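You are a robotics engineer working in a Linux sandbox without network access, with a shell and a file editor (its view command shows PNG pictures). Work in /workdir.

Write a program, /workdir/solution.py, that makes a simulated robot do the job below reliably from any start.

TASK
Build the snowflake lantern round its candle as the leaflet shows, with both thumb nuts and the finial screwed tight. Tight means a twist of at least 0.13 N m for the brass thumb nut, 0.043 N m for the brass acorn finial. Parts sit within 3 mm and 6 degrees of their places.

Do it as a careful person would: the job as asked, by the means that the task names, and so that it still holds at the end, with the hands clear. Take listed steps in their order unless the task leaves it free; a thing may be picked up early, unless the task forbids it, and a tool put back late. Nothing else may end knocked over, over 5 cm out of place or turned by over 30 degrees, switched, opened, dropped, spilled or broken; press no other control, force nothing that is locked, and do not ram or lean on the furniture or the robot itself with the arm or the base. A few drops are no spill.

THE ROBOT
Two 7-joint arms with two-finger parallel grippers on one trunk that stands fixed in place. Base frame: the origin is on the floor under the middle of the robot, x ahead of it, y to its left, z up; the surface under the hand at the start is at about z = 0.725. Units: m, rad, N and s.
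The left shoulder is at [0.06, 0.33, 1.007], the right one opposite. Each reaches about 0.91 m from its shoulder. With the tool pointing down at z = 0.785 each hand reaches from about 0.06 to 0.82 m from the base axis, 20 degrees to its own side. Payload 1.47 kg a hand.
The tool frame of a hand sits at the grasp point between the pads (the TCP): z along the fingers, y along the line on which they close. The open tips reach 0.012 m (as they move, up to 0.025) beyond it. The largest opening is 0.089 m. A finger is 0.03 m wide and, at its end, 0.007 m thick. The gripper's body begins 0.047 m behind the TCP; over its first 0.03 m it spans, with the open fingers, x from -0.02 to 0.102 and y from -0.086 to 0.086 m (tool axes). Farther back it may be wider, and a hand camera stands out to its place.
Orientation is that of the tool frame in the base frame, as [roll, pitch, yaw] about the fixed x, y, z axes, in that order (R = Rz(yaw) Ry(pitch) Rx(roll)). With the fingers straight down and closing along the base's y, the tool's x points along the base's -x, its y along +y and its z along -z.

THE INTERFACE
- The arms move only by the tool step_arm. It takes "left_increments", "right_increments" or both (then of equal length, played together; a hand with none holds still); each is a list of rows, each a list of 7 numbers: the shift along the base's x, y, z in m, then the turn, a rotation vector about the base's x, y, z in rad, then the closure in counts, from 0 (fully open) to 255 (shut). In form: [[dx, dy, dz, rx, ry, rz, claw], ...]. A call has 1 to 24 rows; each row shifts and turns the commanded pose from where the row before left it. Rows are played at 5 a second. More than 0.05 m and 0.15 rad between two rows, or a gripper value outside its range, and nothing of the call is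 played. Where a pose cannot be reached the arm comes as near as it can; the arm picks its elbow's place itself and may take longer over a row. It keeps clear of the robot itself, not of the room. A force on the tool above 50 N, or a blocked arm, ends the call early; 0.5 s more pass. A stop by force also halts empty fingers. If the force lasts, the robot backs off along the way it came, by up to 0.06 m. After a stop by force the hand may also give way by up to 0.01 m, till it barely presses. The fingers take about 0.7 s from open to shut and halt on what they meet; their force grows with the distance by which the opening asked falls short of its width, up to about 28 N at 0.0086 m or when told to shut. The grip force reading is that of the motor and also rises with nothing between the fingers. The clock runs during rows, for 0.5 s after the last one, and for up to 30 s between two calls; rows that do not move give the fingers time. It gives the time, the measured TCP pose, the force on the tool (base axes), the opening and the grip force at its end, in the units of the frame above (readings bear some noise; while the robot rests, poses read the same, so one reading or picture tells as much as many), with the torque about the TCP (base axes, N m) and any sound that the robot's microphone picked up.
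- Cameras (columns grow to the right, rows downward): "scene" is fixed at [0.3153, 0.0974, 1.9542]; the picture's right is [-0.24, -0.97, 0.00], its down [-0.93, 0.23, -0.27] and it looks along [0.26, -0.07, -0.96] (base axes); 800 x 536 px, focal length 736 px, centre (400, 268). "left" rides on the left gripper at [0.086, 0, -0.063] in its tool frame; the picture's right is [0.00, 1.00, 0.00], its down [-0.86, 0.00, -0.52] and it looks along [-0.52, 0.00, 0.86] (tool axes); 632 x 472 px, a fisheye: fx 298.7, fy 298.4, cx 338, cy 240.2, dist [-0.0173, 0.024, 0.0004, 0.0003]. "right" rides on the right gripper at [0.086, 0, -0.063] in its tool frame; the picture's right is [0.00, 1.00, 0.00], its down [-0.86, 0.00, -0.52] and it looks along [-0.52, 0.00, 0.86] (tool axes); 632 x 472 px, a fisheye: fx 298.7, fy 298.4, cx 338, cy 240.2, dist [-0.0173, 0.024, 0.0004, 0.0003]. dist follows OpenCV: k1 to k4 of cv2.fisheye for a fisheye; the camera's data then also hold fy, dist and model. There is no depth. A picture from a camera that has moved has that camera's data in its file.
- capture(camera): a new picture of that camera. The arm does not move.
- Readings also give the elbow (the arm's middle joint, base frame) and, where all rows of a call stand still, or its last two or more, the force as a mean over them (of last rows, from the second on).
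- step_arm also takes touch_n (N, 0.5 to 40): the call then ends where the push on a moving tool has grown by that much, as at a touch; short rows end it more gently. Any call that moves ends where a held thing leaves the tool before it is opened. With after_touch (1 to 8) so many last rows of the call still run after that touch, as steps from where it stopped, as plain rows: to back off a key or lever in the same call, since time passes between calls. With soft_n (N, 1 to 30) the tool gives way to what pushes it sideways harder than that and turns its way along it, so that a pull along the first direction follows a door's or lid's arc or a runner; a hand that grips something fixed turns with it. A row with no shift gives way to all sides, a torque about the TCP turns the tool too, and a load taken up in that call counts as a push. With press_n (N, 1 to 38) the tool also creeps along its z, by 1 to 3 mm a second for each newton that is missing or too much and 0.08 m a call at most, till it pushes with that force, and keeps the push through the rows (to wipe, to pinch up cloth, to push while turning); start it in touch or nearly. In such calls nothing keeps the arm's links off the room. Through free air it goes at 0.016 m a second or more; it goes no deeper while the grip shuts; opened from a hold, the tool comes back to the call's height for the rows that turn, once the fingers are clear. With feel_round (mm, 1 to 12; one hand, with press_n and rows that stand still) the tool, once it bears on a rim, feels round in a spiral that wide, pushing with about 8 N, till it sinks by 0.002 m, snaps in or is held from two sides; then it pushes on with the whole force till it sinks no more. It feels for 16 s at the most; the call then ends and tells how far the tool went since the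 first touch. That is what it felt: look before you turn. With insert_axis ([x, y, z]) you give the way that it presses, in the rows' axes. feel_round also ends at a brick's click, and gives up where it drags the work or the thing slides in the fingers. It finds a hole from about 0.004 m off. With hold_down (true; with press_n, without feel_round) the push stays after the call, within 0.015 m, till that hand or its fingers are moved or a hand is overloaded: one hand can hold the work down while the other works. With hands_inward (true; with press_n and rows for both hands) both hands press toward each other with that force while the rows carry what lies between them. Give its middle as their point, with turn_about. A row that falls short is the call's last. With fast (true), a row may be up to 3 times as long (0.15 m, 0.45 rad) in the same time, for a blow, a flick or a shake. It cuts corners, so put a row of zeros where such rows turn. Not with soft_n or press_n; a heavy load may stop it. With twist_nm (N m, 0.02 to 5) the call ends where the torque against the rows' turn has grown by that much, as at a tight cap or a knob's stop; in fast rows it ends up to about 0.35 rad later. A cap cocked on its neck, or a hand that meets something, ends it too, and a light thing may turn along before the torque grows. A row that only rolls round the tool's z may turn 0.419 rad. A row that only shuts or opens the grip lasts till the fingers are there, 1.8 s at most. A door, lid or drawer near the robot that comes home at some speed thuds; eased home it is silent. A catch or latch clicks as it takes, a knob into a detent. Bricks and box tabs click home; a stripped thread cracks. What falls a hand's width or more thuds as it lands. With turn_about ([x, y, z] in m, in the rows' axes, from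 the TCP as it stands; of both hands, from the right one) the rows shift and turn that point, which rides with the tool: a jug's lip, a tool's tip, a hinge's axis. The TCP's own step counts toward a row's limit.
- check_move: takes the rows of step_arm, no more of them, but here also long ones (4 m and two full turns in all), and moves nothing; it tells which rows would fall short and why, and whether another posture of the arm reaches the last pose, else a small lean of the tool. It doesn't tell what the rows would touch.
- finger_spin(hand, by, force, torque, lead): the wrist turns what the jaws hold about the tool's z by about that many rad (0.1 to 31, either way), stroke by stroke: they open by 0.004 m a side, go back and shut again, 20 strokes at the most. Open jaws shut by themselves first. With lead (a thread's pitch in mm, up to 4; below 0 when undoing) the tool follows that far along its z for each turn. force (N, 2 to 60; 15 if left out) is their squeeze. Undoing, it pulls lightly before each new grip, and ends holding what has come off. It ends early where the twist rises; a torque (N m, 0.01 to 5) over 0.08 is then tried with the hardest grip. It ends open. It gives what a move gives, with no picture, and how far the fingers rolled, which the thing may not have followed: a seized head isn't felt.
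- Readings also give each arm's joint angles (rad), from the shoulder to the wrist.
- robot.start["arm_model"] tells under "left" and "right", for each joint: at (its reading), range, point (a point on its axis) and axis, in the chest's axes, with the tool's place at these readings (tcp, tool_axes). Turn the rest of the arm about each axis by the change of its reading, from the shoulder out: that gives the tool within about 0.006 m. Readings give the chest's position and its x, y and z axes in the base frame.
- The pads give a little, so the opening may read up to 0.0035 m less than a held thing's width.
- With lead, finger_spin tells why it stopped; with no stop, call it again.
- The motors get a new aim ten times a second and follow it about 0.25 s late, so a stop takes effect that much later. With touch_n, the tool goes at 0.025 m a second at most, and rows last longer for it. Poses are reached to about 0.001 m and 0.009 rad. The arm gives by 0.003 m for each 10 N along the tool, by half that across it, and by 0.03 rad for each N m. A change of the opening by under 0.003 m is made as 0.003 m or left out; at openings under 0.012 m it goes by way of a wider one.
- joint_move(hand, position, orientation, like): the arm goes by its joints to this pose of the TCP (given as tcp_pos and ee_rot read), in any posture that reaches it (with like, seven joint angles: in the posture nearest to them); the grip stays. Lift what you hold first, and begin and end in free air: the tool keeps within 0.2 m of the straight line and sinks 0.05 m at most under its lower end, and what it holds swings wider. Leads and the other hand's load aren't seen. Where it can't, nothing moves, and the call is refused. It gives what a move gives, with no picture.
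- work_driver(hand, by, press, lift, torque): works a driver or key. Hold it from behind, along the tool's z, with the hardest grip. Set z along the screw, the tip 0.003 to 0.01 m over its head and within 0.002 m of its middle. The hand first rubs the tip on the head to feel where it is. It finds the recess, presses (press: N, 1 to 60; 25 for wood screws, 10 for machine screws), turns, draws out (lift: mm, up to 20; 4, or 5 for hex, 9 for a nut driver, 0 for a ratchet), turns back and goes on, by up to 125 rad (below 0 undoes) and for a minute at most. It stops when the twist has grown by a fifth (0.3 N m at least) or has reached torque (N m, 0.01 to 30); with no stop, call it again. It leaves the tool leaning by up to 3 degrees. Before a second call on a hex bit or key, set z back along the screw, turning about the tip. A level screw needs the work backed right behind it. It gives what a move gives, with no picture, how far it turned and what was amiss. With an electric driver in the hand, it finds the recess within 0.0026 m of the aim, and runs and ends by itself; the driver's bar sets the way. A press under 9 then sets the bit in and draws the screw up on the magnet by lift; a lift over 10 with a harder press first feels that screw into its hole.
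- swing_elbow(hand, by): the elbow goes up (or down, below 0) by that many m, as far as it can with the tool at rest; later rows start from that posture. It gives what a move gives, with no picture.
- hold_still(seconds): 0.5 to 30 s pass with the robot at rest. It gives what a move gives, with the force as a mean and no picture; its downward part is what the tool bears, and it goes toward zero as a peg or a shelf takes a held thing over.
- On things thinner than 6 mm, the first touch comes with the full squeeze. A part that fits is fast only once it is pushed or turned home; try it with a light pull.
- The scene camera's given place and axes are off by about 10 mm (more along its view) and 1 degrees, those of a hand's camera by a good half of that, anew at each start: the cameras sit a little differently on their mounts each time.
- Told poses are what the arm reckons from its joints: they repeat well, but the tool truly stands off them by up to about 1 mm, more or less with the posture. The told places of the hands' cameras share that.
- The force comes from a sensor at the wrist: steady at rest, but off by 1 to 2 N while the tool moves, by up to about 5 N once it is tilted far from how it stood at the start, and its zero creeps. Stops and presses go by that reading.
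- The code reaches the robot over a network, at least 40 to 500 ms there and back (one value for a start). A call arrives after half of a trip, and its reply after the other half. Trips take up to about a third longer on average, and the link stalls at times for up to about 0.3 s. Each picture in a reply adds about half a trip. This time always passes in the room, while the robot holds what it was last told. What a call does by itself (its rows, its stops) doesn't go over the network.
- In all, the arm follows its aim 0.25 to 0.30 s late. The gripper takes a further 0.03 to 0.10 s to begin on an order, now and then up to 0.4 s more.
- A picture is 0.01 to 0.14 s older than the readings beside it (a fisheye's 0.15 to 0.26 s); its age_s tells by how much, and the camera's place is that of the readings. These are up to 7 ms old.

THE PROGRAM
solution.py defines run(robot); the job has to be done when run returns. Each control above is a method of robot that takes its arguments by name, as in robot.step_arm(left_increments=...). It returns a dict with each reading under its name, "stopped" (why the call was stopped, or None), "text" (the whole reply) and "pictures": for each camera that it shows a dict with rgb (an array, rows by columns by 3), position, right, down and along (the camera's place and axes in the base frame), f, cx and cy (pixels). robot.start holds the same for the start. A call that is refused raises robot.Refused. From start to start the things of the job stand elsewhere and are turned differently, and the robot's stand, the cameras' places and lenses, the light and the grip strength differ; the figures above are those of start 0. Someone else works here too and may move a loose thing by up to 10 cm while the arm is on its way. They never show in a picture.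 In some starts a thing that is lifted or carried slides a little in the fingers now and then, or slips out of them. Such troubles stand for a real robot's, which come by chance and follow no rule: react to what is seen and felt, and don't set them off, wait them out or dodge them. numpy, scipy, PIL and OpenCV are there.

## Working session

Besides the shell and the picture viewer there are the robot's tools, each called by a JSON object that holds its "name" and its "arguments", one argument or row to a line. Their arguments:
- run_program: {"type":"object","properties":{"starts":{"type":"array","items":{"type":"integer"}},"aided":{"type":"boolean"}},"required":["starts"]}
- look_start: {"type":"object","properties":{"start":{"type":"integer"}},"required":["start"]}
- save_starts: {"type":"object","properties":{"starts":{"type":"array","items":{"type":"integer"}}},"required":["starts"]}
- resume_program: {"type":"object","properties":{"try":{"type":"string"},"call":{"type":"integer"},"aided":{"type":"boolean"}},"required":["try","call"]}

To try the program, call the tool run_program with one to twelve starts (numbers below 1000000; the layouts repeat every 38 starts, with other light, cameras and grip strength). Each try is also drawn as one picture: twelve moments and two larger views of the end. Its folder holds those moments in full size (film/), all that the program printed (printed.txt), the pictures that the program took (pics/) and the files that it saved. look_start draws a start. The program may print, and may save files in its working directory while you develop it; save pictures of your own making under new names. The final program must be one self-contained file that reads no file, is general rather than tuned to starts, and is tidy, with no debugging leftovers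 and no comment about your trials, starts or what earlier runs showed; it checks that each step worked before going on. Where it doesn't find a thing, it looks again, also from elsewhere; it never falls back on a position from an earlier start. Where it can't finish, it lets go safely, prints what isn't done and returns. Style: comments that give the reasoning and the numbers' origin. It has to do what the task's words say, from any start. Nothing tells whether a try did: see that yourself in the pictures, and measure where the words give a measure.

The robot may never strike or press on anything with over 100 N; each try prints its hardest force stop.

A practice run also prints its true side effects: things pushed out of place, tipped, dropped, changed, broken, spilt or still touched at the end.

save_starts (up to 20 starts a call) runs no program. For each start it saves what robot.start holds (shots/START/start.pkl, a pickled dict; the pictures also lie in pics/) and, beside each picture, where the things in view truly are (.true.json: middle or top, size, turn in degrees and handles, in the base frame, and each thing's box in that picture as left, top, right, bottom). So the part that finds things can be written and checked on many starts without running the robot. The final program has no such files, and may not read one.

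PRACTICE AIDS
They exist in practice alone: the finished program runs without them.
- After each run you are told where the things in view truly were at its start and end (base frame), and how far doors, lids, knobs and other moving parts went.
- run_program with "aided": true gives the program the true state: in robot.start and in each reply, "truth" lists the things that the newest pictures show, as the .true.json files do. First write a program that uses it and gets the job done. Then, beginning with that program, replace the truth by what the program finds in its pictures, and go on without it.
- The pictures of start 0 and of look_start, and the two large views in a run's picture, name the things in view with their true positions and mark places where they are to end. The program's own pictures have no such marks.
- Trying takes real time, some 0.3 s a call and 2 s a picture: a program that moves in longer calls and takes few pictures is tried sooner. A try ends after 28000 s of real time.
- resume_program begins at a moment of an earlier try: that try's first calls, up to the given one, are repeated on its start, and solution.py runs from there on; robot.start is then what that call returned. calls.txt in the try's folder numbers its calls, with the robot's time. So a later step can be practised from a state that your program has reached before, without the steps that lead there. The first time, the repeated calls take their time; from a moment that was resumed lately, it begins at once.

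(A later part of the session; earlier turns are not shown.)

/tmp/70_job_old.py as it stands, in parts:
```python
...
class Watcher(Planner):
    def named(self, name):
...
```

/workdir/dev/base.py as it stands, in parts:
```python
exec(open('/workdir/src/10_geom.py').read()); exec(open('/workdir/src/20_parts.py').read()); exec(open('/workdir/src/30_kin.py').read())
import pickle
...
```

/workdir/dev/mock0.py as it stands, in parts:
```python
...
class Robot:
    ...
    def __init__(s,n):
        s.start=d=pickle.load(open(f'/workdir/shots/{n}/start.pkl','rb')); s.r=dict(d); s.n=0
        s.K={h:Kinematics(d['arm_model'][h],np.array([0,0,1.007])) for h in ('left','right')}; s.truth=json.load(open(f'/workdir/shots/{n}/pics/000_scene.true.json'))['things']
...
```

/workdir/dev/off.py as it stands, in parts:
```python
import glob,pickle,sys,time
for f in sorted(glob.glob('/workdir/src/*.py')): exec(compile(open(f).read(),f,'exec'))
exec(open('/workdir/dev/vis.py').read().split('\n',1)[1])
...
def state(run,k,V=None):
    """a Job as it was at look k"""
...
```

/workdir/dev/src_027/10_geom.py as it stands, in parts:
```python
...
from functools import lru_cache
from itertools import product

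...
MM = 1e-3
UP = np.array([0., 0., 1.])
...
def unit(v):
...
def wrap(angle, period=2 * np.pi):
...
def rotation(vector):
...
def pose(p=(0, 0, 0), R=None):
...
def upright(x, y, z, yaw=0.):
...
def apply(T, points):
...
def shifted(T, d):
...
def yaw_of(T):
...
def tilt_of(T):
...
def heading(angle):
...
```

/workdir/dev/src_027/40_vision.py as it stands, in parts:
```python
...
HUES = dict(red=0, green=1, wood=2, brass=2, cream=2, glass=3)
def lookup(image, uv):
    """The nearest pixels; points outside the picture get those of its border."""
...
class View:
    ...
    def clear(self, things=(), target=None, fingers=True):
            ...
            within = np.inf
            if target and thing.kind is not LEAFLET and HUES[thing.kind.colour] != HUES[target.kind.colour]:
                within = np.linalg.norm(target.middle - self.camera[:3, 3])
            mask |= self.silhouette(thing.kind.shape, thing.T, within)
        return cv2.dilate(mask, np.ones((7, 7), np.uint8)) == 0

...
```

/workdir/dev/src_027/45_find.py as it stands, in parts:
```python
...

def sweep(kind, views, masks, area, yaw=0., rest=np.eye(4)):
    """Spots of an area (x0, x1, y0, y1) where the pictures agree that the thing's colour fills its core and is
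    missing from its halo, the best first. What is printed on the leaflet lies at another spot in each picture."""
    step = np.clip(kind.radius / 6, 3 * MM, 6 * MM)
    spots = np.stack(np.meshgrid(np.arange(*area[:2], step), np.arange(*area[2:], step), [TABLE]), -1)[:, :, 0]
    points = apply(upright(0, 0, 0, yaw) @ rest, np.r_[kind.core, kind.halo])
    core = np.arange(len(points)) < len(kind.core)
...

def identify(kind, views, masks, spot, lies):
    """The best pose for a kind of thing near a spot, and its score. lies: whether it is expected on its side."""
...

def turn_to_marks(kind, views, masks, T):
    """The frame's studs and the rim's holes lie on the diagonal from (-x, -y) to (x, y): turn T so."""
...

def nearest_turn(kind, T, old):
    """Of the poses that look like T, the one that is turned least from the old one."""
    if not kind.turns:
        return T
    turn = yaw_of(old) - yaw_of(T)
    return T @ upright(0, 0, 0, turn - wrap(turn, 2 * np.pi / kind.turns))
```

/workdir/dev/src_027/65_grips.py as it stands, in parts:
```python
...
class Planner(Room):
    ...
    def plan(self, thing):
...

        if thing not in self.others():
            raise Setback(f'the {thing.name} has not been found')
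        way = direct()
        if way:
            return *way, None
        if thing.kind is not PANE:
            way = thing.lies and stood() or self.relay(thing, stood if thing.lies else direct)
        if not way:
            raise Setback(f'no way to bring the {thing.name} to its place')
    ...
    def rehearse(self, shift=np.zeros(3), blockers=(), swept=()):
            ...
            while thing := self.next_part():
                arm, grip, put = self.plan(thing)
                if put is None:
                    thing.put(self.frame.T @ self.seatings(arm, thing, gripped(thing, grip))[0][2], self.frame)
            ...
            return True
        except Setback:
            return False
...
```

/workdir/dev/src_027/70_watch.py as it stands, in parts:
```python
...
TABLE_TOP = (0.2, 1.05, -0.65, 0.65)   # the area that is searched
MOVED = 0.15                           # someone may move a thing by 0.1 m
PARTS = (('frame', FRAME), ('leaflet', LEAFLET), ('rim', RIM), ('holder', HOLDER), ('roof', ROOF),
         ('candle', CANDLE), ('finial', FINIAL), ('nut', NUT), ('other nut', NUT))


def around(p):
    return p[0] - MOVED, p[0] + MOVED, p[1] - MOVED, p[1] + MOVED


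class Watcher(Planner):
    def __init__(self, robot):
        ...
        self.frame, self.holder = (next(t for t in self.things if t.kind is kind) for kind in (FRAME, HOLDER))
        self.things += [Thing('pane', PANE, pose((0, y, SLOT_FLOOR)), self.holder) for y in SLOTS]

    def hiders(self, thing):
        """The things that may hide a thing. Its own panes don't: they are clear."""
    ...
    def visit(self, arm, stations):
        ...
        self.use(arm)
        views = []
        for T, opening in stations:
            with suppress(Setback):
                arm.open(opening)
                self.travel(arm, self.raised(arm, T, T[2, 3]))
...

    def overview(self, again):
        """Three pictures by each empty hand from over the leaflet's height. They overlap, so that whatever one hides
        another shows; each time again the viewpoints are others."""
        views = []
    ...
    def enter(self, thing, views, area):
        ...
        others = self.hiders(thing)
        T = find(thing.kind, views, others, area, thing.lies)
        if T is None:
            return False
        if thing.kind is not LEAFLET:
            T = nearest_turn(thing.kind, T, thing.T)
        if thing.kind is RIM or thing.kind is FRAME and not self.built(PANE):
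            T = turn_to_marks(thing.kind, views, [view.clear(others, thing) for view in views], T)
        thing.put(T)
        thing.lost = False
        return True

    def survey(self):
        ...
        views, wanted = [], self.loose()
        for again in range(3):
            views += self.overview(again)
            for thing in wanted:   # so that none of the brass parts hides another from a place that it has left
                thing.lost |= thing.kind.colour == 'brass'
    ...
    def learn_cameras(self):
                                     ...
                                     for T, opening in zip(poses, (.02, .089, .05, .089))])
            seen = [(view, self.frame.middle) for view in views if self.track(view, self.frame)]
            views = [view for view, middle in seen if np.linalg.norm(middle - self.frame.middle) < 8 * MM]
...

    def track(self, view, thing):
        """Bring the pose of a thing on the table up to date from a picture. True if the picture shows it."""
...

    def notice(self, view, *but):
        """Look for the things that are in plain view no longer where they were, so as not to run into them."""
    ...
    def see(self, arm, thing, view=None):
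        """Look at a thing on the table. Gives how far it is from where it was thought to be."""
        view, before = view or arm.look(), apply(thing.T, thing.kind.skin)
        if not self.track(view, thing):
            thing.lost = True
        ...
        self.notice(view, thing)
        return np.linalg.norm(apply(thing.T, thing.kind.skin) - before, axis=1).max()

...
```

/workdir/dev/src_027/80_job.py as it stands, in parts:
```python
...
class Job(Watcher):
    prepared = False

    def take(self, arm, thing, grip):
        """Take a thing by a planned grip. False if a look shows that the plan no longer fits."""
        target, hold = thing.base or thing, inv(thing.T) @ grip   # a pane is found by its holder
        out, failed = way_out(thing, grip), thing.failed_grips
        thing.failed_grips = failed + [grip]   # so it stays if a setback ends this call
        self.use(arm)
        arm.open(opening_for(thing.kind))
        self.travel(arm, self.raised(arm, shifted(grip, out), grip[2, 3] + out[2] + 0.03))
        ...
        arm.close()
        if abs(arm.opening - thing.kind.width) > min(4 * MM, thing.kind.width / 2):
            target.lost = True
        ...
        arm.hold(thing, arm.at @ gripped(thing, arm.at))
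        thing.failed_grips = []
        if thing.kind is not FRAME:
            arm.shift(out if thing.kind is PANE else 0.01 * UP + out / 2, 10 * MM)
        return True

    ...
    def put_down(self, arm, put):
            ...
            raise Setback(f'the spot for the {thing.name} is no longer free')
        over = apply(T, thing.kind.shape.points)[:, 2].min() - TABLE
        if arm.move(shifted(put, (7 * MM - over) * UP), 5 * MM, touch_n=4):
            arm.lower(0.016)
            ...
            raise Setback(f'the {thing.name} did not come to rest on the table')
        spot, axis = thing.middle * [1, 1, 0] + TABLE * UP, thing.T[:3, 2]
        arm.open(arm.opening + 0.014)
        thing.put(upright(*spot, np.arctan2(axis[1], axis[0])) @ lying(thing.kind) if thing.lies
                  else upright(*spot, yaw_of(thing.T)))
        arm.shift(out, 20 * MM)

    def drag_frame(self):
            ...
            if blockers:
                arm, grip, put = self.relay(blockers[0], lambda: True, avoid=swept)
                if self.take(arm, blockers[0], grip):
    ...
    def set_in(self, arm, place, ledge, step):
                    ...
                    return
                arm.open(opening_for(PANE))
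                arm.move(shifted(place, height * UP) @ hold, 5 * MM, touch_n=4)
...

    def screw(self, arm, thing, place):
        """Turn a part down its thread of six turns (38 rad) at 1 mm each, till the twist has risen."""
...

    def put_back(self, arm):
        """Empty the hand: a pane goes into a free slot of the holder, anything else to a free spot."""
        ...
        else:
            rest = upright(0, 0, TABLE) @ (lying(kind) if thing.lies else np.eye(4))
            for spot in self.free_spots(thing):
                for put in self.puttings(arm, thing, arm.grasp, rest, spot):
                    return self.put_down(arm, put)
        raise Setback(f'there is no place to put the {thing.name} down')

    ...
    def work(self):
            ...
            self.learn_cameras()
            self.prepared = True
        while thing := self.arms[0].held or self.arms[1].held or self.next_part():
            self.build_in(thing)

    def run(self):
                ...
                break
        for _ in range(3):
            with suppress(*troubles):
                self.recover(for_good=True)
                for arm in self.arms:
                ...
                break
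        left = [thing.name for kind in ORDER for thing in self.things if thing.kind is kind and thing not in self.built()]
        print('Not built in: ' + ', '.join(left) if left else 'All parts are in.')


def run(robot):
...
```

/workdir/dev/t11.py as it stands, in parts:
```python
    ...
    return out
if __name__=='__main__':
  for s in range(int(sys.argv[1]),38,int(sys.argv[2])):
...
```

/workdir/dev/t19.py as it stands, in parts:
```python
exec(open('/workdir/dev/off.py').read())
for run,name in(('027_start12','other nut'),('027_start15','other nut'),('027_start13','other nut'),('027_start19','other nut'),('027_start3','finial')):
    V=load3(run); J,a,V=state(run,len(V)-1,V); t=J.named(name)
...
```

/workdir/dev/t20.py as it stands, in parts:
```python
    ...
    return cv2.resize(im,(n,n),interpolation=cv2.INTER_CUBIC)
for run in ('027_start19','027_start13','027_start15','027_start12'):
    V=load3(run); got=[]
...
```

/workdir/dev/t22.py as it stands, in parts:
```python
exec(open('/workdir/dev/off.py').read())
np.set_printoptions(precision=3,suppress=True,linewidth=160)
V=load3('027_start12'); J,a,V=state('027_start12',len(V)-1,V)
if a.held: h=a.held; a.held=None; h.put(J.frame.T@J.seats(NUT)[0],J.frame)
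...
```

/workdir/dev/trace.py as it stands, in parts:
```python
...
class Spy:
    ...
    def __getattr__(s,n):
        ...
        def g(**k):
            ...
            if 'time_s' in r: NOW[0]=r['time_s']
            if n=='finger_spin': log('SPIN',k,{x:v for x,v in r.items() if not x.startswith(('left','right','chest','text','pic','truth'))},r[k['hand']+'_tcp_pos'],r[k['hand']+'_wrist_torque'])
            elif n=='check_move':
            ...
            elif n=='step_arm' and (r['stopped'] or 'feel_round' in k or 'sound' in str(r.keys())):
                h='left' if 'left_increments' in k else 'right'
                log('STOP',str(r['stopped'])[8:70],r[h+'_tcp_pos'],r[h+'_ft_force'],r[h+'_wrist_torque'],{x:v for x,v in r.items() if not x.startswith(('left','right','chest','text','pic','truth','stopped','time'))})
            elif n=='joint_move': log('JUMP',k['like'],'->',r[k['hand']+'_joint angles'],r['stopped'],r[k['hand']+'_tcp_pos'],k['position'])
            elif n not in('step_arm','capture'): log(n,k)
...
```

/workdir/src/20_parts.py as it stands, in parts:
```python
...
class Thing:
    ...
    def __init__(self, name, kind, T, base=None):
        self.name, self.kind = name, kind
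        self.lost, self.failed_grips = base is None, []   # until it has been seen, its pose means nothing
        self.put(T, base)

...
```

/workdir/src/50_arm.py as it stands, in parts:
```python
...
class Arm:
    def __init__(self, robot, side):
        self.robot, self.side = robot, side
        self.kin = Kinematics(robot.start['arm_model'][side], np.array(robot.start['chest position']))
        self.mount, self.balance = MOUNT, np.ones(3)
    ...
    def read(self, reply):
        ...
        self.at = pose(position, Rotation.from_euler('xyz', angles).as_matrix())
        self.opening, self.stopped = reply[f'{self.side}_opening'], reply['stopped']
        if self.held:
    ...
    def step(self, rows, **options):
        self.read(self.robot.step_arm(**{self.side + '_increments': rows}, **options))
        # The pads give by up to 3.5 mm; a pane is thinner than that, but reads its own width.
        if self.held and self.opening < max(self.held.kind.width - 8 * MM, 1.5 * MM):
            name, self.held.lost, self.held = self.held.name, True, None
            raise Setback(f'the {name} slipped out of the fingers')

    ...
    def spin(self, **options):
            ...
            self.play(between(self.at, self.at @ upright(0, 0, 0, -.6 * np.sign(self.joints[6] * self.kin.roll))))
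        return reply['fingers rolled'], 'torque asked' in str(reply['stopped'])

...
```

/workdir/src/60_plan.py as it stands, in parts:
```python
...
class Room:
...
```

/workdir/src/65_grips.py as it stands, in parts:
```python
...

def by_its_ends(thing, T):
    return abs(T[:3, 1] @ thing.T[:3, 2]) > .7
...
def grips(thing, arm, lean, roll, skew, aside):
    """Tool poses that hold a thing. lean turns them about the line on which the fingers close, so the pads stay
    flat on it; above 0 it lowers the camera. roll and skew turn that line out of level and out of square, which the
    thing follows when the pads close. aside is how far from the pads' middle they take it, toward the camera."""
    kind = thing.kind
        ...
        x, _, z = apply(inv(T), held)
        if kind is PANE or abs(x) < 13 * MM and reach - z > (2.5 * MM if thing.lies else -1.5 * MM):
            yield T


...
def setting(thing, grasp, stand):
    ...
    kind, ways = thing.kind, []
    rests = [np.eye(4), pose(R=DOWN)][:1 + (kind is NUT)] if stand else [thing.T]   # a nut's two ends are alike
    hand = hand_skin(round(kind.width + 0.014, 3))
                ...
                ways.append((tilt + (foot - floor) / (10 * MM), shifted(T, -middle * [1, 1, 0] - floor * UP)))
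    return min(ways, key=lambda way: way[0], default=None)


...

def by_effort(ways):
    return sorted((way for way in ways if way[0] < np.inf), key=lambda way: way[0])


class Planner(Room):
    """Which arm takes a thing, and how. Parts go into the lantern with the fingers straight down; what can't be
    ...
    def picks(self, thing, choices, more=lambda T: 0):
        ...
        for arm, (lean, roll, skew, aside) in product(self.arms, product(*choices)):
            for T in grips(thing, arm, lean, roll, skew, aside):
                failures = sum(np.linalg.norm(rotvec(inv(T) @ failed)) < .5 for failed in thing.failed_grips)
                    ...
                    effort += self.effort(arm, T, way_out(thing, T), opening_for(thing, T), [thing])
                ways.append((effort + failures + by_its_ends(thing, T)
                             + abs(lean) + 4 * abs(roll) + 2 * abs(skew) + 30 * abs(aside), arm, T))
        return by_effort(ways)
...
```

```bash
cd /workdir; python - <<'E'
def sub(f,a,b,n=1):
    s=open(f).read(); assert s.count(a)>=1,(f,a); assert n==0 or s.count(a)==n,(f,a,s.count(a)); open(f,'w').write(s.replace(a,b))
f='src/65_grips.py'
sub(f,'''    """Tool poses that hold a thing. lean turns them about the line on which the fingers close, so the pads stay
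    flat on it; above 0 it lowers the camera. roll and skew turn that line out of level and out of square, which the
    thing follows when the pads close. aside is how far from the pads' middle they take it, toward the camera."""''',
'''    """Tool poses that hold a thing, each with how far the finger tips go past the point that they hold. lean turns
    them about the line on which the fingers close, so the pads stay flat on it; above 0 it lowers the camera. roll and
    skew turn that line out of level and out of square, which the thing follows when the pads close. aside is how far
    from the pads' middle they take it, toward the camera."""''')
sub(f,"""-1.5 * MM):
            yield T
""","""-1.5 * MM):
            yield T, reach - z
""")
sub(f,"for T in grips(thing, arm, lean, roll, skew, aside):","for T, depth in grips(thing, arm, lean, roll, skew, aside):")
sub(f,"effort + failures + by_its_ends(thing, T)\n","effort + failures + by_its_ends(thing, T) + 100 * (thing.kind.depth - depth)\n")

f='src/45_find.py'
s=open(f).read()
a=s.index('def identify('); b=s.index('def turn_to_marks(')
s=s[:a]+'''def fit_freely(kind, views, masks, T, reaches=(14, 10, 6, 3, 2), spread=(0.02, .3)):
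    return fit(kind.shape, kind.colour, views, masks, T, np.repeat(spread, 3), reaches,
               about=pose(apply(T, kind.height / 2 * UP)))


def judged(kind, views, masks, T, share):
    """(score, pose) of a fit. True things score 0.5 to 0.9, false ones under 0.4."""
    return (share + likeness(kind, views, masks, T)) / 2, T


def best_of(scored):
    return max(scored, key=lambda pair: pair[0], default=(0., None))


def nearest_views(views, masks, spot, count=3):
    near = np.argsort([np.linalg.norm(view.camera[:3, 3] - spot) + 9 * ~lookup(clear, view.project(spot))
                       for view, clear in zip(views, masks)])[:count]
    return [views[k] for k in near], [masks[k] for k in near]


def identify(kind, views, masks, spot, lies):
    """The best pose on the table for a kind of thing near a spot, and its score. lies: whether it is expected on its
    side, or None."""
    shown = nearest_views(views, masks, spot)

    def best(yaws, rest=np.eye(4)):
        return sorted(yaws, key=lambda yaw: -likeness(kind, *shown, upright(*spot, yaw) @ rest))

    if kind.turns:
        seeds = [upright(*spot, yaw) for yaw in best(np.arange(0, 2 * np.pi / kind.turns, np.pi / 12))[:2]]
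    else:
        axis = best(np.arange(12) * np.pi / 12, lying(kind))[0]
        seeds = [upright(*spot)] + [upright(*spot, axis + flip) @ lying(kind) for flip in (0, np.pi)]
    fits = [judged(kind, *shown, *fit_on_table(kind, *shown, T)) for T in seeds]
    return best_of((score - .12 * (lies not in (None, tilt_of(T) > 1)), T) for score, T in fits)


def tumbled(kind, views, masks, area):
    """The best pose for a thing that may lie any way, and its score. Poses are bred from the best of a random lot,
    till one has all its points on the thing's colour in all pictures. What is hidden counts a little."""
    random, middle = np.random.default_rng(0), kind.height / 2 * UP
    points = random.choice(kind.shape.points, 40) - middle
    low, high = np.array([(area[0], area[2], TABLE), (area[1], area[3], TABLE + 0.1)])
    p, R = random.uniform(low, high, (20000, 3)), Rotation.random(20000, random).as_matrix()
    for spread in np.geomspace(1, .08, 12):
        placed = (p[:, None] + points @ R.transpose(0, 2, 1)).astype(np.float32)
        score = -20 * np.maximum(0, TABLE - placed[..., 2].min(1))
        for view, clear in zip(views, masks):
            colour = cv2.GaussianBlur(np.where(clear, view.map(kind.colour), .15), (0, 0), 8 * spread)
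            score += lookup(colour, view.project(placed)).mean(1) / len(views)
        order = np.argsort(-score)
        T = pose(p[order[0]], R[order[0]]) @ pose(-middle)
        parents = np.repeat(order[:150], 20)
        p = p[parents] + random.normal(0, 0.015 * spread, (len(parents), 3))
        R = Rotation.from_rotvec(random.normal(0, .4 * spread, (len(parents), 3))).as_matrix() @ R[parents]
    if kind is RIM and T[2, 2] < 0:   # its two faces are alike
        T = T @ pose(2 * middle, DOWN)
    shown = nearest_views(views, masks, apply(T, middle), 4)
    return judged(kind, *shown, *fit_freely(kind, *shown, T))


def find_leaflet(views, masks, area):
    """It faces the robot. Gives its score and its pose."""
    def best(area, degrees, step):
        return best_of((score + .2, upright(*spot, yaw)) for yaw in np.radians(degrees)
                       for score, spot in sweep(LEAFLET, views, masks, area, yaw, step)[:1])

    score, T = best(area, np.arange(-12, 13, 4), 6 * MM)
    if T is None:
        return score, T
    return best(around(T[:3, 3], 0.02), np.degrees(yaw_of(T)) + np.arange(-3, 4), 2 * MM)


def find(thing, views, others, area):
    """The pose of a thing in an area, or None."""
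    kind, masks = thing.kind, [view.clear(others) for view in views]
    if kind is LEAFLET:
        score, T = find_leaflet(views, masks, area)
        return T if score > .45 else None
    # Through its panes the frame's colour is too pale for the sweep, but it is likely to be where it was.
    spots = [thing.T[:3, 3]] * (kind in (FRAME, CAGE) and bool(thing.T[:3, 3].any()))
    lies, found = None if thing.fell else thing.lies, []
    for spot in spots + [spot for _, spot in sweep(kind, views, masks, area)[:3 if kind.turns else 4]]:
        score, T = identify(kind, views, masks, spot, lies)
        rival = {NUT: FINIAL, FINIAL: NUT}.get(kind)
        if not rival or identify(rival, views, masks, spot, rival is FINIAL)[0] < score + .05:
            found.append((score, T))
    score, T = best_of(found)
    if thing.fell and kind in (RIM, ROOF):   # it may lean on the leaflet, so that must not be masked
        masks = [view.clear([other for other in others if other.kind is not LEAFLET]) for view in views]
        askew, P = tumbled(kind, views, masks, area)
        if askew > score + .04 and Thing('', kind, P).askew:
            score, T = askew, P
    return T if score > .45 else None


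'''+s[b:]
a=s.index('def nearest_turn(')
s=s[:a]+'''def nearest_turn(kind, T, old):
    """Of the poses that look like T, the one that is turned least from the old one."""
    if kind is NUT and T[:3, 2] @ old[:3, 2] < -.5:
        return T @ pose(kind.height * UP, np.diag([1, -1, -1]))
    return max((T @ upright(0, 0, 0, 2 * np.pi * k / kind.turns) for k in range(kind.turns)),
               key=lambda P: np.trace(P[:3, :3] @ old[:3, :3].T), default=T)
'''
s=s.replace("def sweep(kind, views, masks, area, yaw=0., rest=np.eye(4)):","def around(p, reach=0.15):\n    \"\"\"An area round a point; someone may move a thing by 0.1 m.\"\"\"\n    return p[0] - reach, p[0] + reach, p[1] - reach, p[1] + reach\n\n\ndef sweep(kind, views, masks, area, yaw=0., step=None):")
s=s.replace("    step = np.clip(kind.radius / 6, 3 * MM, 6 * MM)","    step = step or np.clip(kind.radius / 6, 3 * MM, 6 * MM)")
s=s.replace("upright(0, 0, 0, yaw) @ rest, np.r_[kind.core","upright(0, 0, 0, yaw), np.r_[kind.core")
open(f,'w').write(s)

sub('src/20_parts.py',"""        self.lost, self.failed_grips = base is None, []   # until it has been seen, its pose means nothing
""","""        self.lost = base is None   # until it has been seen, its pose means nothing
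        self.fell, self.failed_grips = False, []
""")
sub('src/50_arm.py',"""            name, self.held.lost, self.held = self.held.name, True, None
            raise Setback(f'the {name} slipped out of the fingers')""","""            thing, self.held = self.held, None
            thing.lost = thing.fell = True
            raise Setback(f'the {thing.name} slipped out of the fingers')""")

f='src/40_vision.py'
sub(f,"""            if target and thing.kind is not LEAFLET and HUES[thing.kind.colour] != HUES[target.kind.colour]:
                within = np.linalg.norm(target.middle - self.camera[:3, 3])
""","""            if target and thing.kind is LEAFLET:   # it stands behind all else, and has every colour but brass
                within *= not (target.kind.colour == 'brass' or target.askew)
            elif target and HUES[thing.kind.colour] != HUES[target.kind.colour]:
                within = np.linalg.norm(target.middle - self.camera[:3, 3])
""".replace("within *= not (target.kind.colour == 'brass' or target.askew)","within = 0 if target.kind.colour == 'brass' or target.askew else np.inf"))

f='src/70_watch.py'
sub(f,"MOVED = 0.15                           # someone may move a thing by 0.1 m\n","")
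sub(f,'''def around(p):
    return p[0] - MOVED, p[0] + MOVED, p[1] - MOVED, p[1] + MOVED


''','')
sub(f,"""        T = find(thing.kind, views, others, area, thing.lies)
        if T is None:
            return False
        if thing.kind is not LEAFLET:
            T = nearest_turn(thing.kind, T, thing.T)
        if thing.kind is RIM or thing.kind is FRAME and not self.built(PANE):
            T = turn_to_marks(thing.kind, views, [view.clear(others, thing) for view in views], T)
        thing.put(T)
        thing.lost = False
        return True
""","""        T = find(thing, views, others, area)
        if T is None:
            return False
        thing.put(nearest_turn(thing.kind, T, thing.T))
        thing.lost, masks = False, [view.clear(others, thing) for view in views]
        if thing.kind is RIM or thing.kind is FRAME and not self.built(PANE):
            thing.put(turn_to_marks(thing.kind, views, masks, thing.T))
        return True

    def inspect(self, thing):
        \"\"\"Find a thing anew in pictures from close by and from three sides. True if it was found.\"\"\"
        arm = min(self.arms, key=lambda arm: np.linalg.norm(arm.kin.shoulder - thing.middle))
        p = thing.middle + 0.06 * unit(arm.kin.shoulder - thing.middle) + 0.17 * UP
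        views = self.visit(arm, [(self.facing(arm, p, turn), 0.089) for turn in (1.2, 3.1, 5.1)])
        return bool(views) and self.enter(thing, views, around(thing.middle)) and self.track(views, thing)
""")
s=open(f).read()
a=s.index('    def track('); b=s.index('    def notice(')
s=s[:a]+'''    def track(self, views, thing):
        """Bring the pose of a loose thing up to date from some pictures. True if they show it."""
        kind, masks = thing.kind, [view.clear(self.hiders(thing), thing) for view in views]
        if thing.askew:
            score, T = judged(kind, views, masks, *fit_freely(kind, views, masks, thing.T, spread=(4 * MM, .04)))
        elif kind.turns:
            score, T = judged(kind, views, masks, *fit_on_table(kind, views, masks, thing.T, (14, 8, 4, 2, 2)))
        else:
            score, T = identify(kind, views, masks, thing.middle * [1, 1, 0] + TABLE * UP,
                                None if thing.fell else thing.lies)
        if score < .5:
            return self.enter(thing, views, around(thing.middle))
        thing.put(turn_to_marks(kind, views, masks, T) if kind is RIM else nearest_turn(kind, T, thing.T))
        return True

'''+s[b:]
s=s.replace("if self.track(view, self.frame)]","if self.track([view], self.frame)]")
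s=s.replace("""        view, before = view or arm.look(), apply(thing.T, thing.kind.skin)
        if not self.track(view, thing):""","""        view, before, lay = view or arm.look(), apply(thing.T, thing.kind.skin), thing.lies
        if not self.track([view], thing):""")
s=s.replace("""        return np.linalg.norm(apply(thing.T, thing.kind.skin) - before, axis=1).max()""","""        return np.linalg.norm(apply(thing.T, thing.kind.skin) - before, axis=1).max() + (thing.lies != lay)""")
s=s.replace("""        for again in range(3):
            views += self.overview(again)
""","""        for _ in range(3):
            views += self.overview()
""")
s=s.replace("    def overview(self, again):","    def overview(self):").replace("each time again the viewpoints are others","from time to time the viewpoints differ")
s=s.replace("""        views = []
        for arm in sorted(self.arms, key=lambda arm: abs(arm.at[1, 3])):   # the one that is in the way begins
            side, (x, y, turn) = np.sign(arm.kin.shoulder[1]), [(0, 0, 0), (-.1, .12, .7), (.05, -.08, -.5)][again]
""","""        views, (x, y, turn) = [], next(self.viewpoints)
        for arm in sorted(self.arms, key=lambda arm: abs(arm.at[1, 3])):   # the one that is in the way begins
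            side = np.sign(arm.kin.shoulder[1])
""")
s=s.replace("""self.holder) for y in SLOTS]
""","""self.holder) for y in SLOTS]
        self.viewpoints = cycle([(0, 0, 0), (-.1, .12, .7), (.05, -.08, -.5)])
""")
open(f,'w').write(s)
sub('src/10_geom.py',"from itertools import product","from itertools import cycle, product")

f='src/80_job.py'
sub(f,"        arm.open(opening_for(thing.kind))","        arm.open(opening_for(thing, grip))")
sub(f,"if abs(arm.opening - thing.kind.width) > min(4 * MM, thing.kind.width / 2):","if abs(arm.opening - width_for(thing, grip)) > min(4 * MM, thing.kind.width / 2):")
sub(f,"""        thing.failed_grips = []
        if thing.kind is not FRAME:
            arm.shift(out if thing.kind is PANE else 0.01 * UP + out / 2, 10 * MM)
""","""        thing.failed_grips, thing.fell = [], False
        if thing.kind is not FRAME:
            arm.shift(out if thing.kind is PANE else 0.01 * UP + out / 2, 10 * MM)
            if askew:
                self.back_away(arm)
""")
sub(f,"        out, failed = way_out(thing, grip), thing.failed_grips\n","        out, failed, askew = way_out(thing, grip), thing.failed_grips, thing.askew\n")
sub(f,"""        over = apply(T, thing.kind.shape.points)[:, 2].min() - TABLE
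""","""        over = np.r_[apply(T, thing.kind.shape.points), apply(put, hand_skin(thing.kind.width))][:, 2].min() - TABLE
""")
sub(f,"""        spot, axis = thing.middle * [1, 1, 0] + TABLE * UP, thing.T[:3, 2]
        arm.open(arm.opening + 0.014)
        thing.put(upright(*spot, np.arctan2(axis[1], axis[0])) @ lying(thing.kind) if thing.lies
                  else upright(*spot, yaw_of(thing.T)))
        arm.shift(out, 20 * MM)
""","""        arm.shift(1 * MM * UP)   # so that the fingers don't scrape
        arm.open(arm.opening + 0.014)
        thing.put(resting(thing.kind, thing.T))
        arm.shift(out, 20 * MM)
""".replace("        arm.shift(1 * MM * UP)   # so that the fingers don't scrape\n",""))
sub(f,"self.relay(blockers[0], lambda: True, avoid=swept)","self.put_aside(blockers[0], swept)")
sub(f,"""            arm, grip, put = self.plan(thing)
            if self.take""","""            if thing not in self.others():
                raise Setback(f'the {thing.name} has not been found')
            way = self.plan(thing) or self.inspect(thing.base or thing) and self.plan(thing)
            if not way:
                (thing.base or thing).lost, thing.failed_grips = True, []
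                raise Setback(f'no way to bring the {thing.name} to its place')
            arm, grip, put = way
            if self.take""")
sub(f,"arm.open(opening_for(PANE))","arm.open(opening_for(thing, arm.at))")
sub(f,"""            rest = upright(0, 0, TABLE) @ (lying(kind) if thing.lies else np.eye(4))
            for spot in self.free_spots(thing):
                for put in self.puttings(arm, thing, arm.grasp, rest, spot):
                    return self.put_down(arm, put)
""","""            way = setting(thing, arm.grasp, True) or setting(thing, arm.grasp, False)
            for spot in self.free_spots(thing) if way else []:
                for put in self.puttings(arm, thing, way[1], spot):
                    return self.put_down(arm, put)
""")
sub('src/65_grips.py',"if stand else [thing.T]   # a nut's two ends are alike","if stand else [resting(kind, thing.T)]   # a nut's ends are alike")
s=open(f).read()
a=s.index('    def screw('); b=s.index('    def put_back(')
s=s[:a]+'''    def screw(self):
        """Turn a part down its thread of six turns (38 rad) at 1 mm each, till the twist has risen. It is gripped
        anew, since the wrist has to turn about the stud itself."""
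        arm, thing, top = self.screwing
        arm.open(thing.kind.width + 8 * MM)
        if np.linalg.norm((arm.at - top)[:3, 3]) > 0.015:   # a setback has come between
            self.use(arm)
            self.travel(arm, shifted(top, 0.04 * UP))
            arm.settle(shifted(top, 0.04 * UP))
        for _ in range(8):
            sunk, slipping = min(thing.rolled / (2 * np.pi) * MM, THREAD), thing.rolled > 43
            arm.settle(tool(top[:3, 3] - sunk * UP, yaw_and_lean(arm.at)[0]))
            went, tight = arm.spin(by=8 if slipping else min(31, 45 - thing.rolled), lead=.1 if slipping else 1.,
                                   torque=TWIST[thing.kind][slipping])
            thing.rolled += went
            early = tight and thing.rolled < 33 and went < 1.5   # it is fast sooner than it should be
            if tight and thing.rolled >= 33 or early and self.feel_top(arm, thing, thing.T) < SEATED:
                self.screwing = None
                return arm.shift(0.05 * UP, 20 * MM)
            if early:
                break
        raise Failure(f'the {thing.name} is on its stud, but does not screw down tight')

    def build_in(self, thing):
        arm = next((arm for arm in self.arms if arm.held is thing), None) or self.fetch(thing)
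        seat = self.bring(arm)
        if thing.kind in TWIST:
            self.set_on_stud(arm, seat)
            # To screw it, the finger tips go down the part to 3.5 mm over its foot.
            height = (self.frame.T @ seat)[2, 3] + THREAD + 3.5 * MM + finger_reach(thing.kind.width)
            self.screwing = arm, thing, tool([*apply(thing.T, 4 * MM * UP)[:2], height], yaw_and_lean(arm.at)[0])
        else:
            self.set_in(arm, self.frame.T @ seat, *np.array(LEDGE[thing.kind]) * MM)
        if arm.held:
            arm.open(arm.opening + (8 * MM if self.screwing else 0.014))
        thing.put(self.frame.T @ seat, self.frame)
        if thing.kind is RIM:
            self.frame.kind = CAGE
        if self.screwing:
            self.screw()
        else:
            arm.shift((0.1 if thing.kind is CANDLE else 0.05) * UP, 20 * MM)

'''+s[b:]
s=s.replace("    prepared = False\n","    prepared = False\n    screwing = None   # the arm, the part and the tool's pose at the top of its thread, while it is not yet tight\n")
s=s.replace("""            self.prepared = True
""","""            self.prepared = True
        if self.screwing:
            self.screw()
""")
s=s.replace("if thing.kind is kind and thing not in self.built()]\n        print('Not built in: ' + ', '.join(left) if left else 'All parts are in.')",
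"if thing.kind is kind and thing not in self.built()]\n        if self.screwing:\n            print('Not screwed tight:', self.screwing[1].name)\n        print('Not built in: ' + ', '.join(left) if left else 'All parts are in.')")
open(f,'w').write(s)
sub('src/20_parts.py',"self.fell, self.failed_grips = False, []","self.fell, self.failed_grips, self.rolled = False, [], 0.   # rolled: how far it has been screwed")
E
cat > dev/t23.py <<'E'
exec(open('/workdir/dev/off.py').read())
np.set_printoptions(precision=3,suppress=True,linewidth=160)
def show(J,w):
    if not w: return print(None)
    arm,T,put=w; y,l=yaw_and_lean(T); print(arm.side,T[:3,3],'yaw',np.degrees(y).round(),'tilt',np.degrees(tilt_of(T)).round(),'put',None if put is None else (put[:3,3],np.degrees(tilt_of(put)).round(),'thing tilt',np.degrees(tilt_of(put@gripped(th,T))).round(),apply(put@gripped(th,T),th.kind.shape.points)[:,2].min().round(4)),apply(gripped(th,T),th.kind.held_at*UP))
for run,name in (('027_start12','other nut'),('027_start15','other nut'),('027_start13','other nut'),('027_start19','other nut'),('027_start3','finial')):
    V=load3(run); J,a,V=state(run,len(V)-1,V); th=J.named(name)
    if a.held: h=a.held; a.held=None; h.put(J.frame.T@J.seats(h.kind)[0],J.frame)
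    if run[-2:] in('13','19'): th.fell=True; J.track([V[-1]],th); th.fell=False
    if run[-2:]=='t3':
        th.lost=False; J.enter(th,V[-6:],TABLE_TOP); print(th.middle,np.degrees(yaw_of(th.T))); J.track(V[-6:],th); print(th.middle,np.degrees(yaw_of(th.T)))
    t=time.time(); print(run,th.middle,th.lies)
    for _ in range(4):
        w=J.plan(th); show(J,w)
        if not w or w[2] is None: break
        th.put(resting(th.kind,w[2]@gripped(th,w[1])))
    print('%.0fs'%(time.time()-t))
E
python dev/t23.py
```

```text
027_start12 [ 0.845 -0.35   0.732] False
right [ 0.833 -0.356  0.755] yaw -151.0 tilt 53.0 put (array([ 0.384, -0.009,  0.755]), np.float64(53.0), 'thing tilt', np.float64(0.0), np.float64(0.725)) [-0.009  0.     0.023]
right [ 0.39  -0.02   0.753] yaw -107.0 tilt 0.0 put None [0.   0.   0.02]
1s
027_start15 [ 0.745 -0.271  0.732] False
right [ 0.737 -0.27   0.753] yaw -12.0 tilt 0.0 put (array([ 0.376, -0.054,  0.753]), np.float64(0.0), 'thing tilt', np.float64(0.0), np.float64(0.725)) [-0.008  0.     0.02 ]
right [ 0.37  -0.06   0.753] yaw -19.0 tilt 0.0 put None [0.   0.   0.02]
10s
027_start13 [ 0.763 -0.046  0.735] True
right [ 0.764 -0.046  0.757] yaw -178.0 tilt 17.0 put (array([0.41 , 0.   , 0.757]), np.float64(17.0), 'thing tilt', np.float64(90.0), np.float64(0.725)) [-0.005  0.     0.021]
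right [0.399 0.006 0.756] yaw -28.0 tilt 17.0 put (array([ 0.418, -0.013,  0.754]), np.float64(53.0), 'thing tilt', np.float64(20.0), np.float64(0.7251)) [-0.004  0.     0.023]
left [0.41  0.    0.753] yaw -103.0 tilt 0.0 put None [0.   0.   0.02]
2s
027_start19 [ 0.444 -0.21   0.735] True
left [ 0.435 -0.21   0.756] yaw 1.0 tilt 17.0 put (array([ 0.379, -0.147,  0.755]), np.float64(44.0), 'thing tilt', np.float64(29.0), np.float64(0.7262)) [-0.004  0.     0.023]
left [ 0.39  -0.14   0.753] yaw 35.0 tilt 0.0 put None [0.   0.   0.02]
0s
[0.761 0.068 0.736] 148.68777385757176
[0.762 0.069 0.736] 174.09994564741055
027_start3 [0.762 0.069 0.736] True
left [0.753 0.07  0.756] yaw -6.0 tilt 17.0 put (array([ 0.455, -0.089,  0.756]), np.float64(65.0), 'thing tilt', np.float64(3.0), np.float64(0.725)) [0.    0.    0.021]
left [ 0.472 -0.08   0.763] yaw 165.0 tilt 0.0 put None [0.    0.    0.016]
0s
```

```bash
cd /workdir; python - <<'E'
def sub(f,a,b,n=1):
    s=open(f).read(); assert s.count(a)>=1,(f,a); assert n==0 or s.count(a)==n,(f,a,s.count(a)); open(f,'w').write(s.replace(a,b))
sub('src/65_grips.py',"    return min(ways, key=lambda way: way[0], default=None)\n","    return next(((effort + tilt_of(T) ** 2, T) for effort, T in by_effort(ways)), None)\n")
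s=open('src/65_grips.py').read()
be='''def by_effort(ways):
    return sorted((way for way in ways if way[0] < np.inf), key=lambda way: way[0])


'''
s=s.replace(be,'').replace("def by_its_ends(",be+"def by_its_ends(",1); open('src/65_grips.py','w').write(s)
f='src/45_find.py'
sub(f,"""    lies, found = None if thing.fell else thing.lies, []
    for spot in spots + [spot for _, spot in sweep(kind, views, masks, area)[:3 if kind.turns else 4]]:
        score, T = identify(kind, views, masks, spot, lies)
        rival = {NUT: FINIAL, FINIAL: NUT}.get(kind)
        if not rival or identify(rival, views, masks, spot, rival is FINIAL)[0] < score + .05:
""","""    spots += [spot for _, spot in sweep(kind, views, masks, area)[:3 if kind.turns else 4]]
    # Things may lie right in front of the leaflet or lean on it; brass is not mistaken for its print.
    unmasked = [view.clear([other for other in others if other.kind is not LEAFLET]) for view in views]
    rival, found = {NUT: FINIAL, FINIAL: NUT}.get(kind), []
    for spot in spots:
        score, T = identify(kind, views, unmasked if rival else masks, spot, None if thing.fell else thing.lies)
        if not rival or identify(rival, views, unmasked, spot, rival is FINIAL)[0] < score + .05:
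""")
sub(f,"""    if thing.fell and kind in (RIM, ROOF):   # it may lean on the leaflet, so that must not be masked
        masks = [view.clear([other for other in others if other.kind is not LEAFLET]) for view in views]
        askew, P = tumbled(kind, views, masks, area)
""","""    if thing.fell and kind in (RIM, ROOF):
        askew, P = tumbled(kind, views, unmasked, area)
""")
E
cat > dev/mock.py <<'E'
# kinematic Monte Carlo of the job's logic: mock.py first last step seed
import pickle,json,sys,time,glob,traceback
for f in sorted(glob.glob('/workdir/src/*.py')): exec(compile(open(f).read(),f,'exec'))
exec('KINDS='+open('/workdir/dev/t11.py').read().split('KINDS=')[1].split("if __name__")[0])
np.set_printoptions(precision=3,suppress=True,linewidth=160)
class Bot:
    class Refused(Exception): pass
    def __init__(s,n):
        s.start=pickle.load(open(f'/workdir/shots/{n}/start.pkl','rb')); s.r=dict(s.start); s.T={}; s.q={}; s.kin={}; s.notes=[]; s.width=None
        for h in('left','right'):
            s.kin[h]=Kinematics(s.start['arm_model'][h],np.array(s.start['chest position'])); s.q[h]=np.array(s.start[h+'_joint angles']); s.T[h]=s.kin[h].forward(s.q[h])[0]
    def out(s,h,stopped=None):
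        s.r.update({h+'_tcp_pos':s.T[h][:3,3],h+'_ee_rot':Rotation.from_matrix(s.T[h][:3,:3]).as_euler('xyz'),h+'_joint angles':s.q[h].copy(),'stopped':stopped}); return dict(s.r)
    def step_arm(s,**k):
        h='left' if 'left_increments' in k else 'right'
        for r in k[h+'_increments']:
            assert np.linalg.norm(r[:3])<=.05 and np.linalg.norm(r[3:6])<=.15,r
            T=pose(s.T[h][:3,3]+r[:3],rotation(r[3:6])@s.T[h][:3,:3]); q=s.kin[h].solve(T,s.q[h],20)
            if q is None or s.kin[h].slack(q)<-.1: s.notes.append('SHORT'); break
            s.T[h],s.q[h]=T,q
            s.r[h+'_opening']=max(np.interp(r[6],[0,100,150,160,180,200,230,255],[88.9,54.1,36.9,32.8,25.5,18.7,8.1,0])*MM,s.width if r[6]==255 and s.width else 0)
        return s.out(h)
    def check_move(s,**k): return {}
    def swing_elbow(s,hand,by):
        q=s.kin[hand].posture(s.T[hand])
        if abs(s.q[hand][2])<1.2 and abs(q[4]-s.q[hand][4])<1.2: q[6]=s.q[hand][6]+wrap(q[6]-s.q[hand][6]); s.q[hand]=q if abs(q[6])<3.05 else s.q[hand]
        return s.out(hand)
    def joint_move(s,hand,like,**k): s.q[hand]=s.kin[hand].solve(s.T[hand],like,20); s.notes.append('J'); return s.out(hand)
    def finger_spin(s,hand,**k):
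        s.q[hand][6]=rng.choice([3.05,-3.05,rng.uniform(-3,3)]); s.T[hand]=s.kin[hand].forward(s.q[hand])[0]
        return {**s.out(hand,'torque asked'),'fingers rolled':38}
Arm.look=lambda s:None
def calibrate(*a): pass
def white_balance(v): return np.ones(3)
def lower(arm,depth,step=0,force=0):
    low=np.r_[apply(arm.at,arm.load),apply(arm.at,hand_skin(.02))][:,2].min()-TABLE; arm.shift(-min(depth,max(low,0))*UP); arm.stopped='touch'; return True
Arm.lower=lower
class M(Job):
    def enter(s,t,*a): t.put(s.true[t]); t.lost=False; return True
    def track(s,v,t): return s.enter(t)
    def notice(s,*a): pass
    def see_in_hand(s,*a): pass
    def place(s,t,p,r,rest,least):
        for _ in range(200):
            P=upright(*(p[:2]+r*rng.uniform(.3,1)*heading(rng.uniform(0,7))[:2]),TABLE)@rest; pts=apply(P,t.kind.skin); x=Thing('',t.kind,P)
            if s.gap(pts,[t]).min()>least and pts[:,0].min()>.27 and all(x.distance(o.middle[None])[0]>0 for o in s.others(t)): s.true[t]=P; return P
        s.true[t]=t.T
    def take(s,arm,t,g):
        s.bot.width=width_for(t,g)
        if not t.base and t.kind is not FRAME and t not in s.moved and rng.random()<.4:
            s.moved.add(t); s.place(t,t.middle,.1,shifted(t.T,-t.middle*[1,1,0]-TABLE*UP),.004); s.bot.notes.append('m-'+t.name)
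        s.fresh=True; s.bot.notes.append(t.name[:3]+arm.side[0].upper()+('%d'%np.degrees(tilt_of(g)) if tilt_of(g)>.02 else '')+'e'*int(by_its_ends(t,g)))
        return super().take(arm,t,g)
    def put_down(s,arm,put):
        t=arm.held; super().put_down(arm,put); s.true[t]=t.T
    def let_go(s,arm,out):
        t=arm.held; super().let_go(arm,out); s.true[t]=upright(*t.T[:2,3],TABLE,yaw_of(t.T))
    def travel(s,arm,goal):
        t=arm.held
        if t and s.fresh and rng.random()<{NUT:.2,RIM:.25,CANDLE:.1,ROOF:.1,FINIAL:.1}.get(t.kind,0):
            lie=not t.kind.turns and rng.random()<.6 or t.kind is FINIAL
            s.place(t,t.middle+rng.uniform(0,.3)*(goal[:3,3]-t.middle),.08,upright(0,0,0,rng.uniform(0,7))@lying(t.kind) if lie else upright(0,0,0,rng.uniform(0,7)*(t.kind.turns>0)),.002)
            s.bot.width=0; s.bot.notes.append('DROP'+'l'*lie); arm.rest(1)
        s.fresh=False; s.goal=goal
        return super().travel(arm,goal)
    def set_in(s,arm,place,ledge,step): s.hover(arm,place,ledge+.005); arm.shift(-(ledge+.005)*UP)
    def set_on_stud(s,arm,seat): s.hover(arm,s.frame.T@seat,.015); arm.shift(-.009*UP)
def make(n):
    b=Bot(n); J=M(b); J.bot=b; W=world(n); J.true={}; J.moved=set(); J.fresh=False
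    for t in J.things:
        if t.kind is not PANE: w=next(w for w in W if w.kind is t.kind); W.remove(w); J.true[t]=w.T if t.kind.turns or w.lies else upright(*w.T[:3,3])
    return b,J
if __name__=='__main__':
  import builtins
  for n in range(*map(int,sys.argv[1:4])):
    rng=np.random.default_rng(n+100*int(sys.argv[4])); b,J=make(n); t0=time.time(); bad=[]
    def print(*a):
        m=' '.join(map(str,a))
        if 'slipped' not in m and 'All parts' not in m:
            b.notes.append('['+m.replace('Setback: ','')[:50]+']'); bad.append(m)
            if len(bad)==1: pickle.dump(([(t.name,t.T,t.base and t.base.name,t.lost) for t in J.things],[(a.at,a.joints,a.opening,a.held and a.held.name) for a in J.arms],J.goal),open(f'/tmp/mock_{n}_{sys.argv[4]}.pkl','wb'))
    try: J.run()
    except Exception: b.notes.append(traceback.format_exc()[-500:]); bad.append('Not')
    ok=not any('Not' in m for m in bad)
    builtins.print(n,'ok' if ok else 'FAIL','%.0fs'%(time.time()-t0),' '.join(b.notes)[-420:] if bad or 'SHORT' in b.notes else '',flush=True)
E
(OMP_NUM_THREADS=1 timeout 560 python dev/mock.py 0 38 2 0 > /tmp/m0.txt 2>&1 &  OMP_NUM_THREADS=1 timeout 560 python dev/mock.py 1 38 2 0 > /tmp/m1.txt 2>&1; wait); cat /tmp/m0.txt /tmp/m1.txt
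```

```text
0 ok 8s 
2 ok 10s 
4 ok 8s 
6 ok 9s 
8 ok 8s 
10 FAIL 26s canR panL panL panR panR m-rim rimR rimR othR nutR rooL17 rooR J m-finial finL31 [no way to bring the finial to its place] [no way to bring the finial to its place] [no way to bring the finial to its place] [no way to bring the finial to its place] [no way to bring the finial to its place] [no way to bring the finial to its place] [no way to bring the finial to its place] [Not built in: finial]
12 ok 9s 
14 ok 9s 
16 ok 27s 
18 ok 235s 
20 FAIL 8s m-candle canR canR panL panL panR panR rimR othL nutL rooL finL31 m-finial finR [no free way for the left arm] finR [no free way for the left arm] finR [no free way for the left arm] finR [no free way for the left arm] finR [no free way for the left arm] finR [no free way for the left arm] finR [no free way for the left arm] [Not built in: finial]
22 ok 11s 
24 ok 19s 
26 ok 5s 
1 ok 46s 
3 ok 7s 
5 ok 7s 
7 ok 14s 
9 ok 13s 
11 ok 8s 
13 ok 60s 
15 ok 12s 
17 ok 8s 
19 ok 26s 
21 FAIL 33s J canR panR panR panR panR rimR othR nutL nutR rooL rooR [no way to bring the finial to its place] [no way to bring the finial to its place] [no way to bring the finial to its place] J [no way to bring the finial to its place] [no way to bring the finial to its place] [no way to bring the finial to its place] [no way to bring the finial to its place] [Not built in: finial]
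23 ok 13s canL panL panL panL panL11 rimR m-nut nutR nutR m-other nut othL othL17 othL m-roof rooL17 rooL m-finial finL17 finL31 [no free way for the left arm] finL31 [no free way for the left arm] finL finL31 finL
25 ok 21s 
27 ok 9s 
```

```bash
cd /workdir; cat > dev/m2.py <<'E'
exec(open('/workdir/dev/mock.py').read().split("if __name__")[0])
def restore(n,seed):
    b,J=make(n); TH,A,goal=pickle.load(open(f'/tmp/mock_{n}_{seed}.pkl','rb')); J.named=lambda n:next((t for t in J.things if t.name==n),None)
    for t,(name,T,base,lost) in zip(J.things,TH): t.put(T); t.lost=lost
    for t,(name,T,base,lost) in zip(J.things,TH):
        if base: t.put(T,J.named(base))
    if J.built(RIM): J.frame.kind=CAGE
    for a,(at,q,op,held) in zip(J.arms,A):
        a.at,a.joints,a.opening=at,q,op
        if held: a.hold(J.named(held),J.named(held).T)
    return J,goal
def top(J,name='a.jpg',extra=()):
    im=np.full((600,900,3),255,'u1')
    px=lambda p:np.c_[450-p[:,1]*650,680-p[:,0]*650].astype('i4')
    for t in J.things:
        for s in t.kind.shape.solids: cv2.polylines(im,[cv2.convexHull(px(apply(t.T,s.reshape(-1,3))))],True,(0,0,200) if t.kind.colour=='red' else (0,120,0))
    for p in extra:
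        for u in px(p): cv2.circle(im,tuple(map(int,u)),1,(255,0,0))
    return im
def why(J,arm,goal):
    print('at',arm.at[:3,3],np.degrees(yaw_and_lean(arm.at)[0]).round(),np.degrees(tilt_of(arm.at)).round(),arm.joints,'goal',goal[:3,3],np.degrees(yaw_and_lean(goal)[0]).round(),np.degrees(tilt_of(goal)).round(),arm.kin.posture(goal))
    for path,joints in J.routes(arm,goal): g=J.room_for(arm,path,joints); print(len(path),joints[-1],g.min().round(3),g.argmin())
E
cat > /tmp/a.py <<'E'
exec(open('/workdir/dev/m2.py').read())
ims=[]
for n in (10,21):
    J,goal=restore(n,0); th=J.named('finial'); print(n,th.middle,np.degrees(yaw_of(th.T)),th.lies,J.frame.T[:3,3],[len(J.picks(th,c)) for c in (PLAIN,LEANED,CONTRIVED)],len(J.free_spots(th))); ims.append(top(J))
for n in (20,23):
    J,goal=restore(n,0); why(J,J.arms[0],goal); ims.append(top(J))
grid=lambda ims,c:cv2.imwrite('/workdir/view/a.jpg',cv2.resize(np.vstack([np.hstack(ims[i:i+c]) for i in range(0,len(ims),c)]),None,fx=.6,fy=.6,interpolation=cv2.INTER_AREA))
grid(ims,2)
E
python /tmp/a.py
```

```text
Traceback (most recent call last):
  File "/tmp/a.py", line 1, in <module>
    exec(open('/workdir/dev/m2.py').read())
    ~~~~^^^^^^^^^^^^^^^^^^^^^^^^^^^^^^^^^^^
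  File "<string>", line 1, in <module>
  File "<string>", line 4
    exec('KINDS='+open('/workdir/dev/t11.py').read().split('KINDS=')[1].split("
                                                                              ^
SyntaxError: unterminated string literal (detected at line 4)
```

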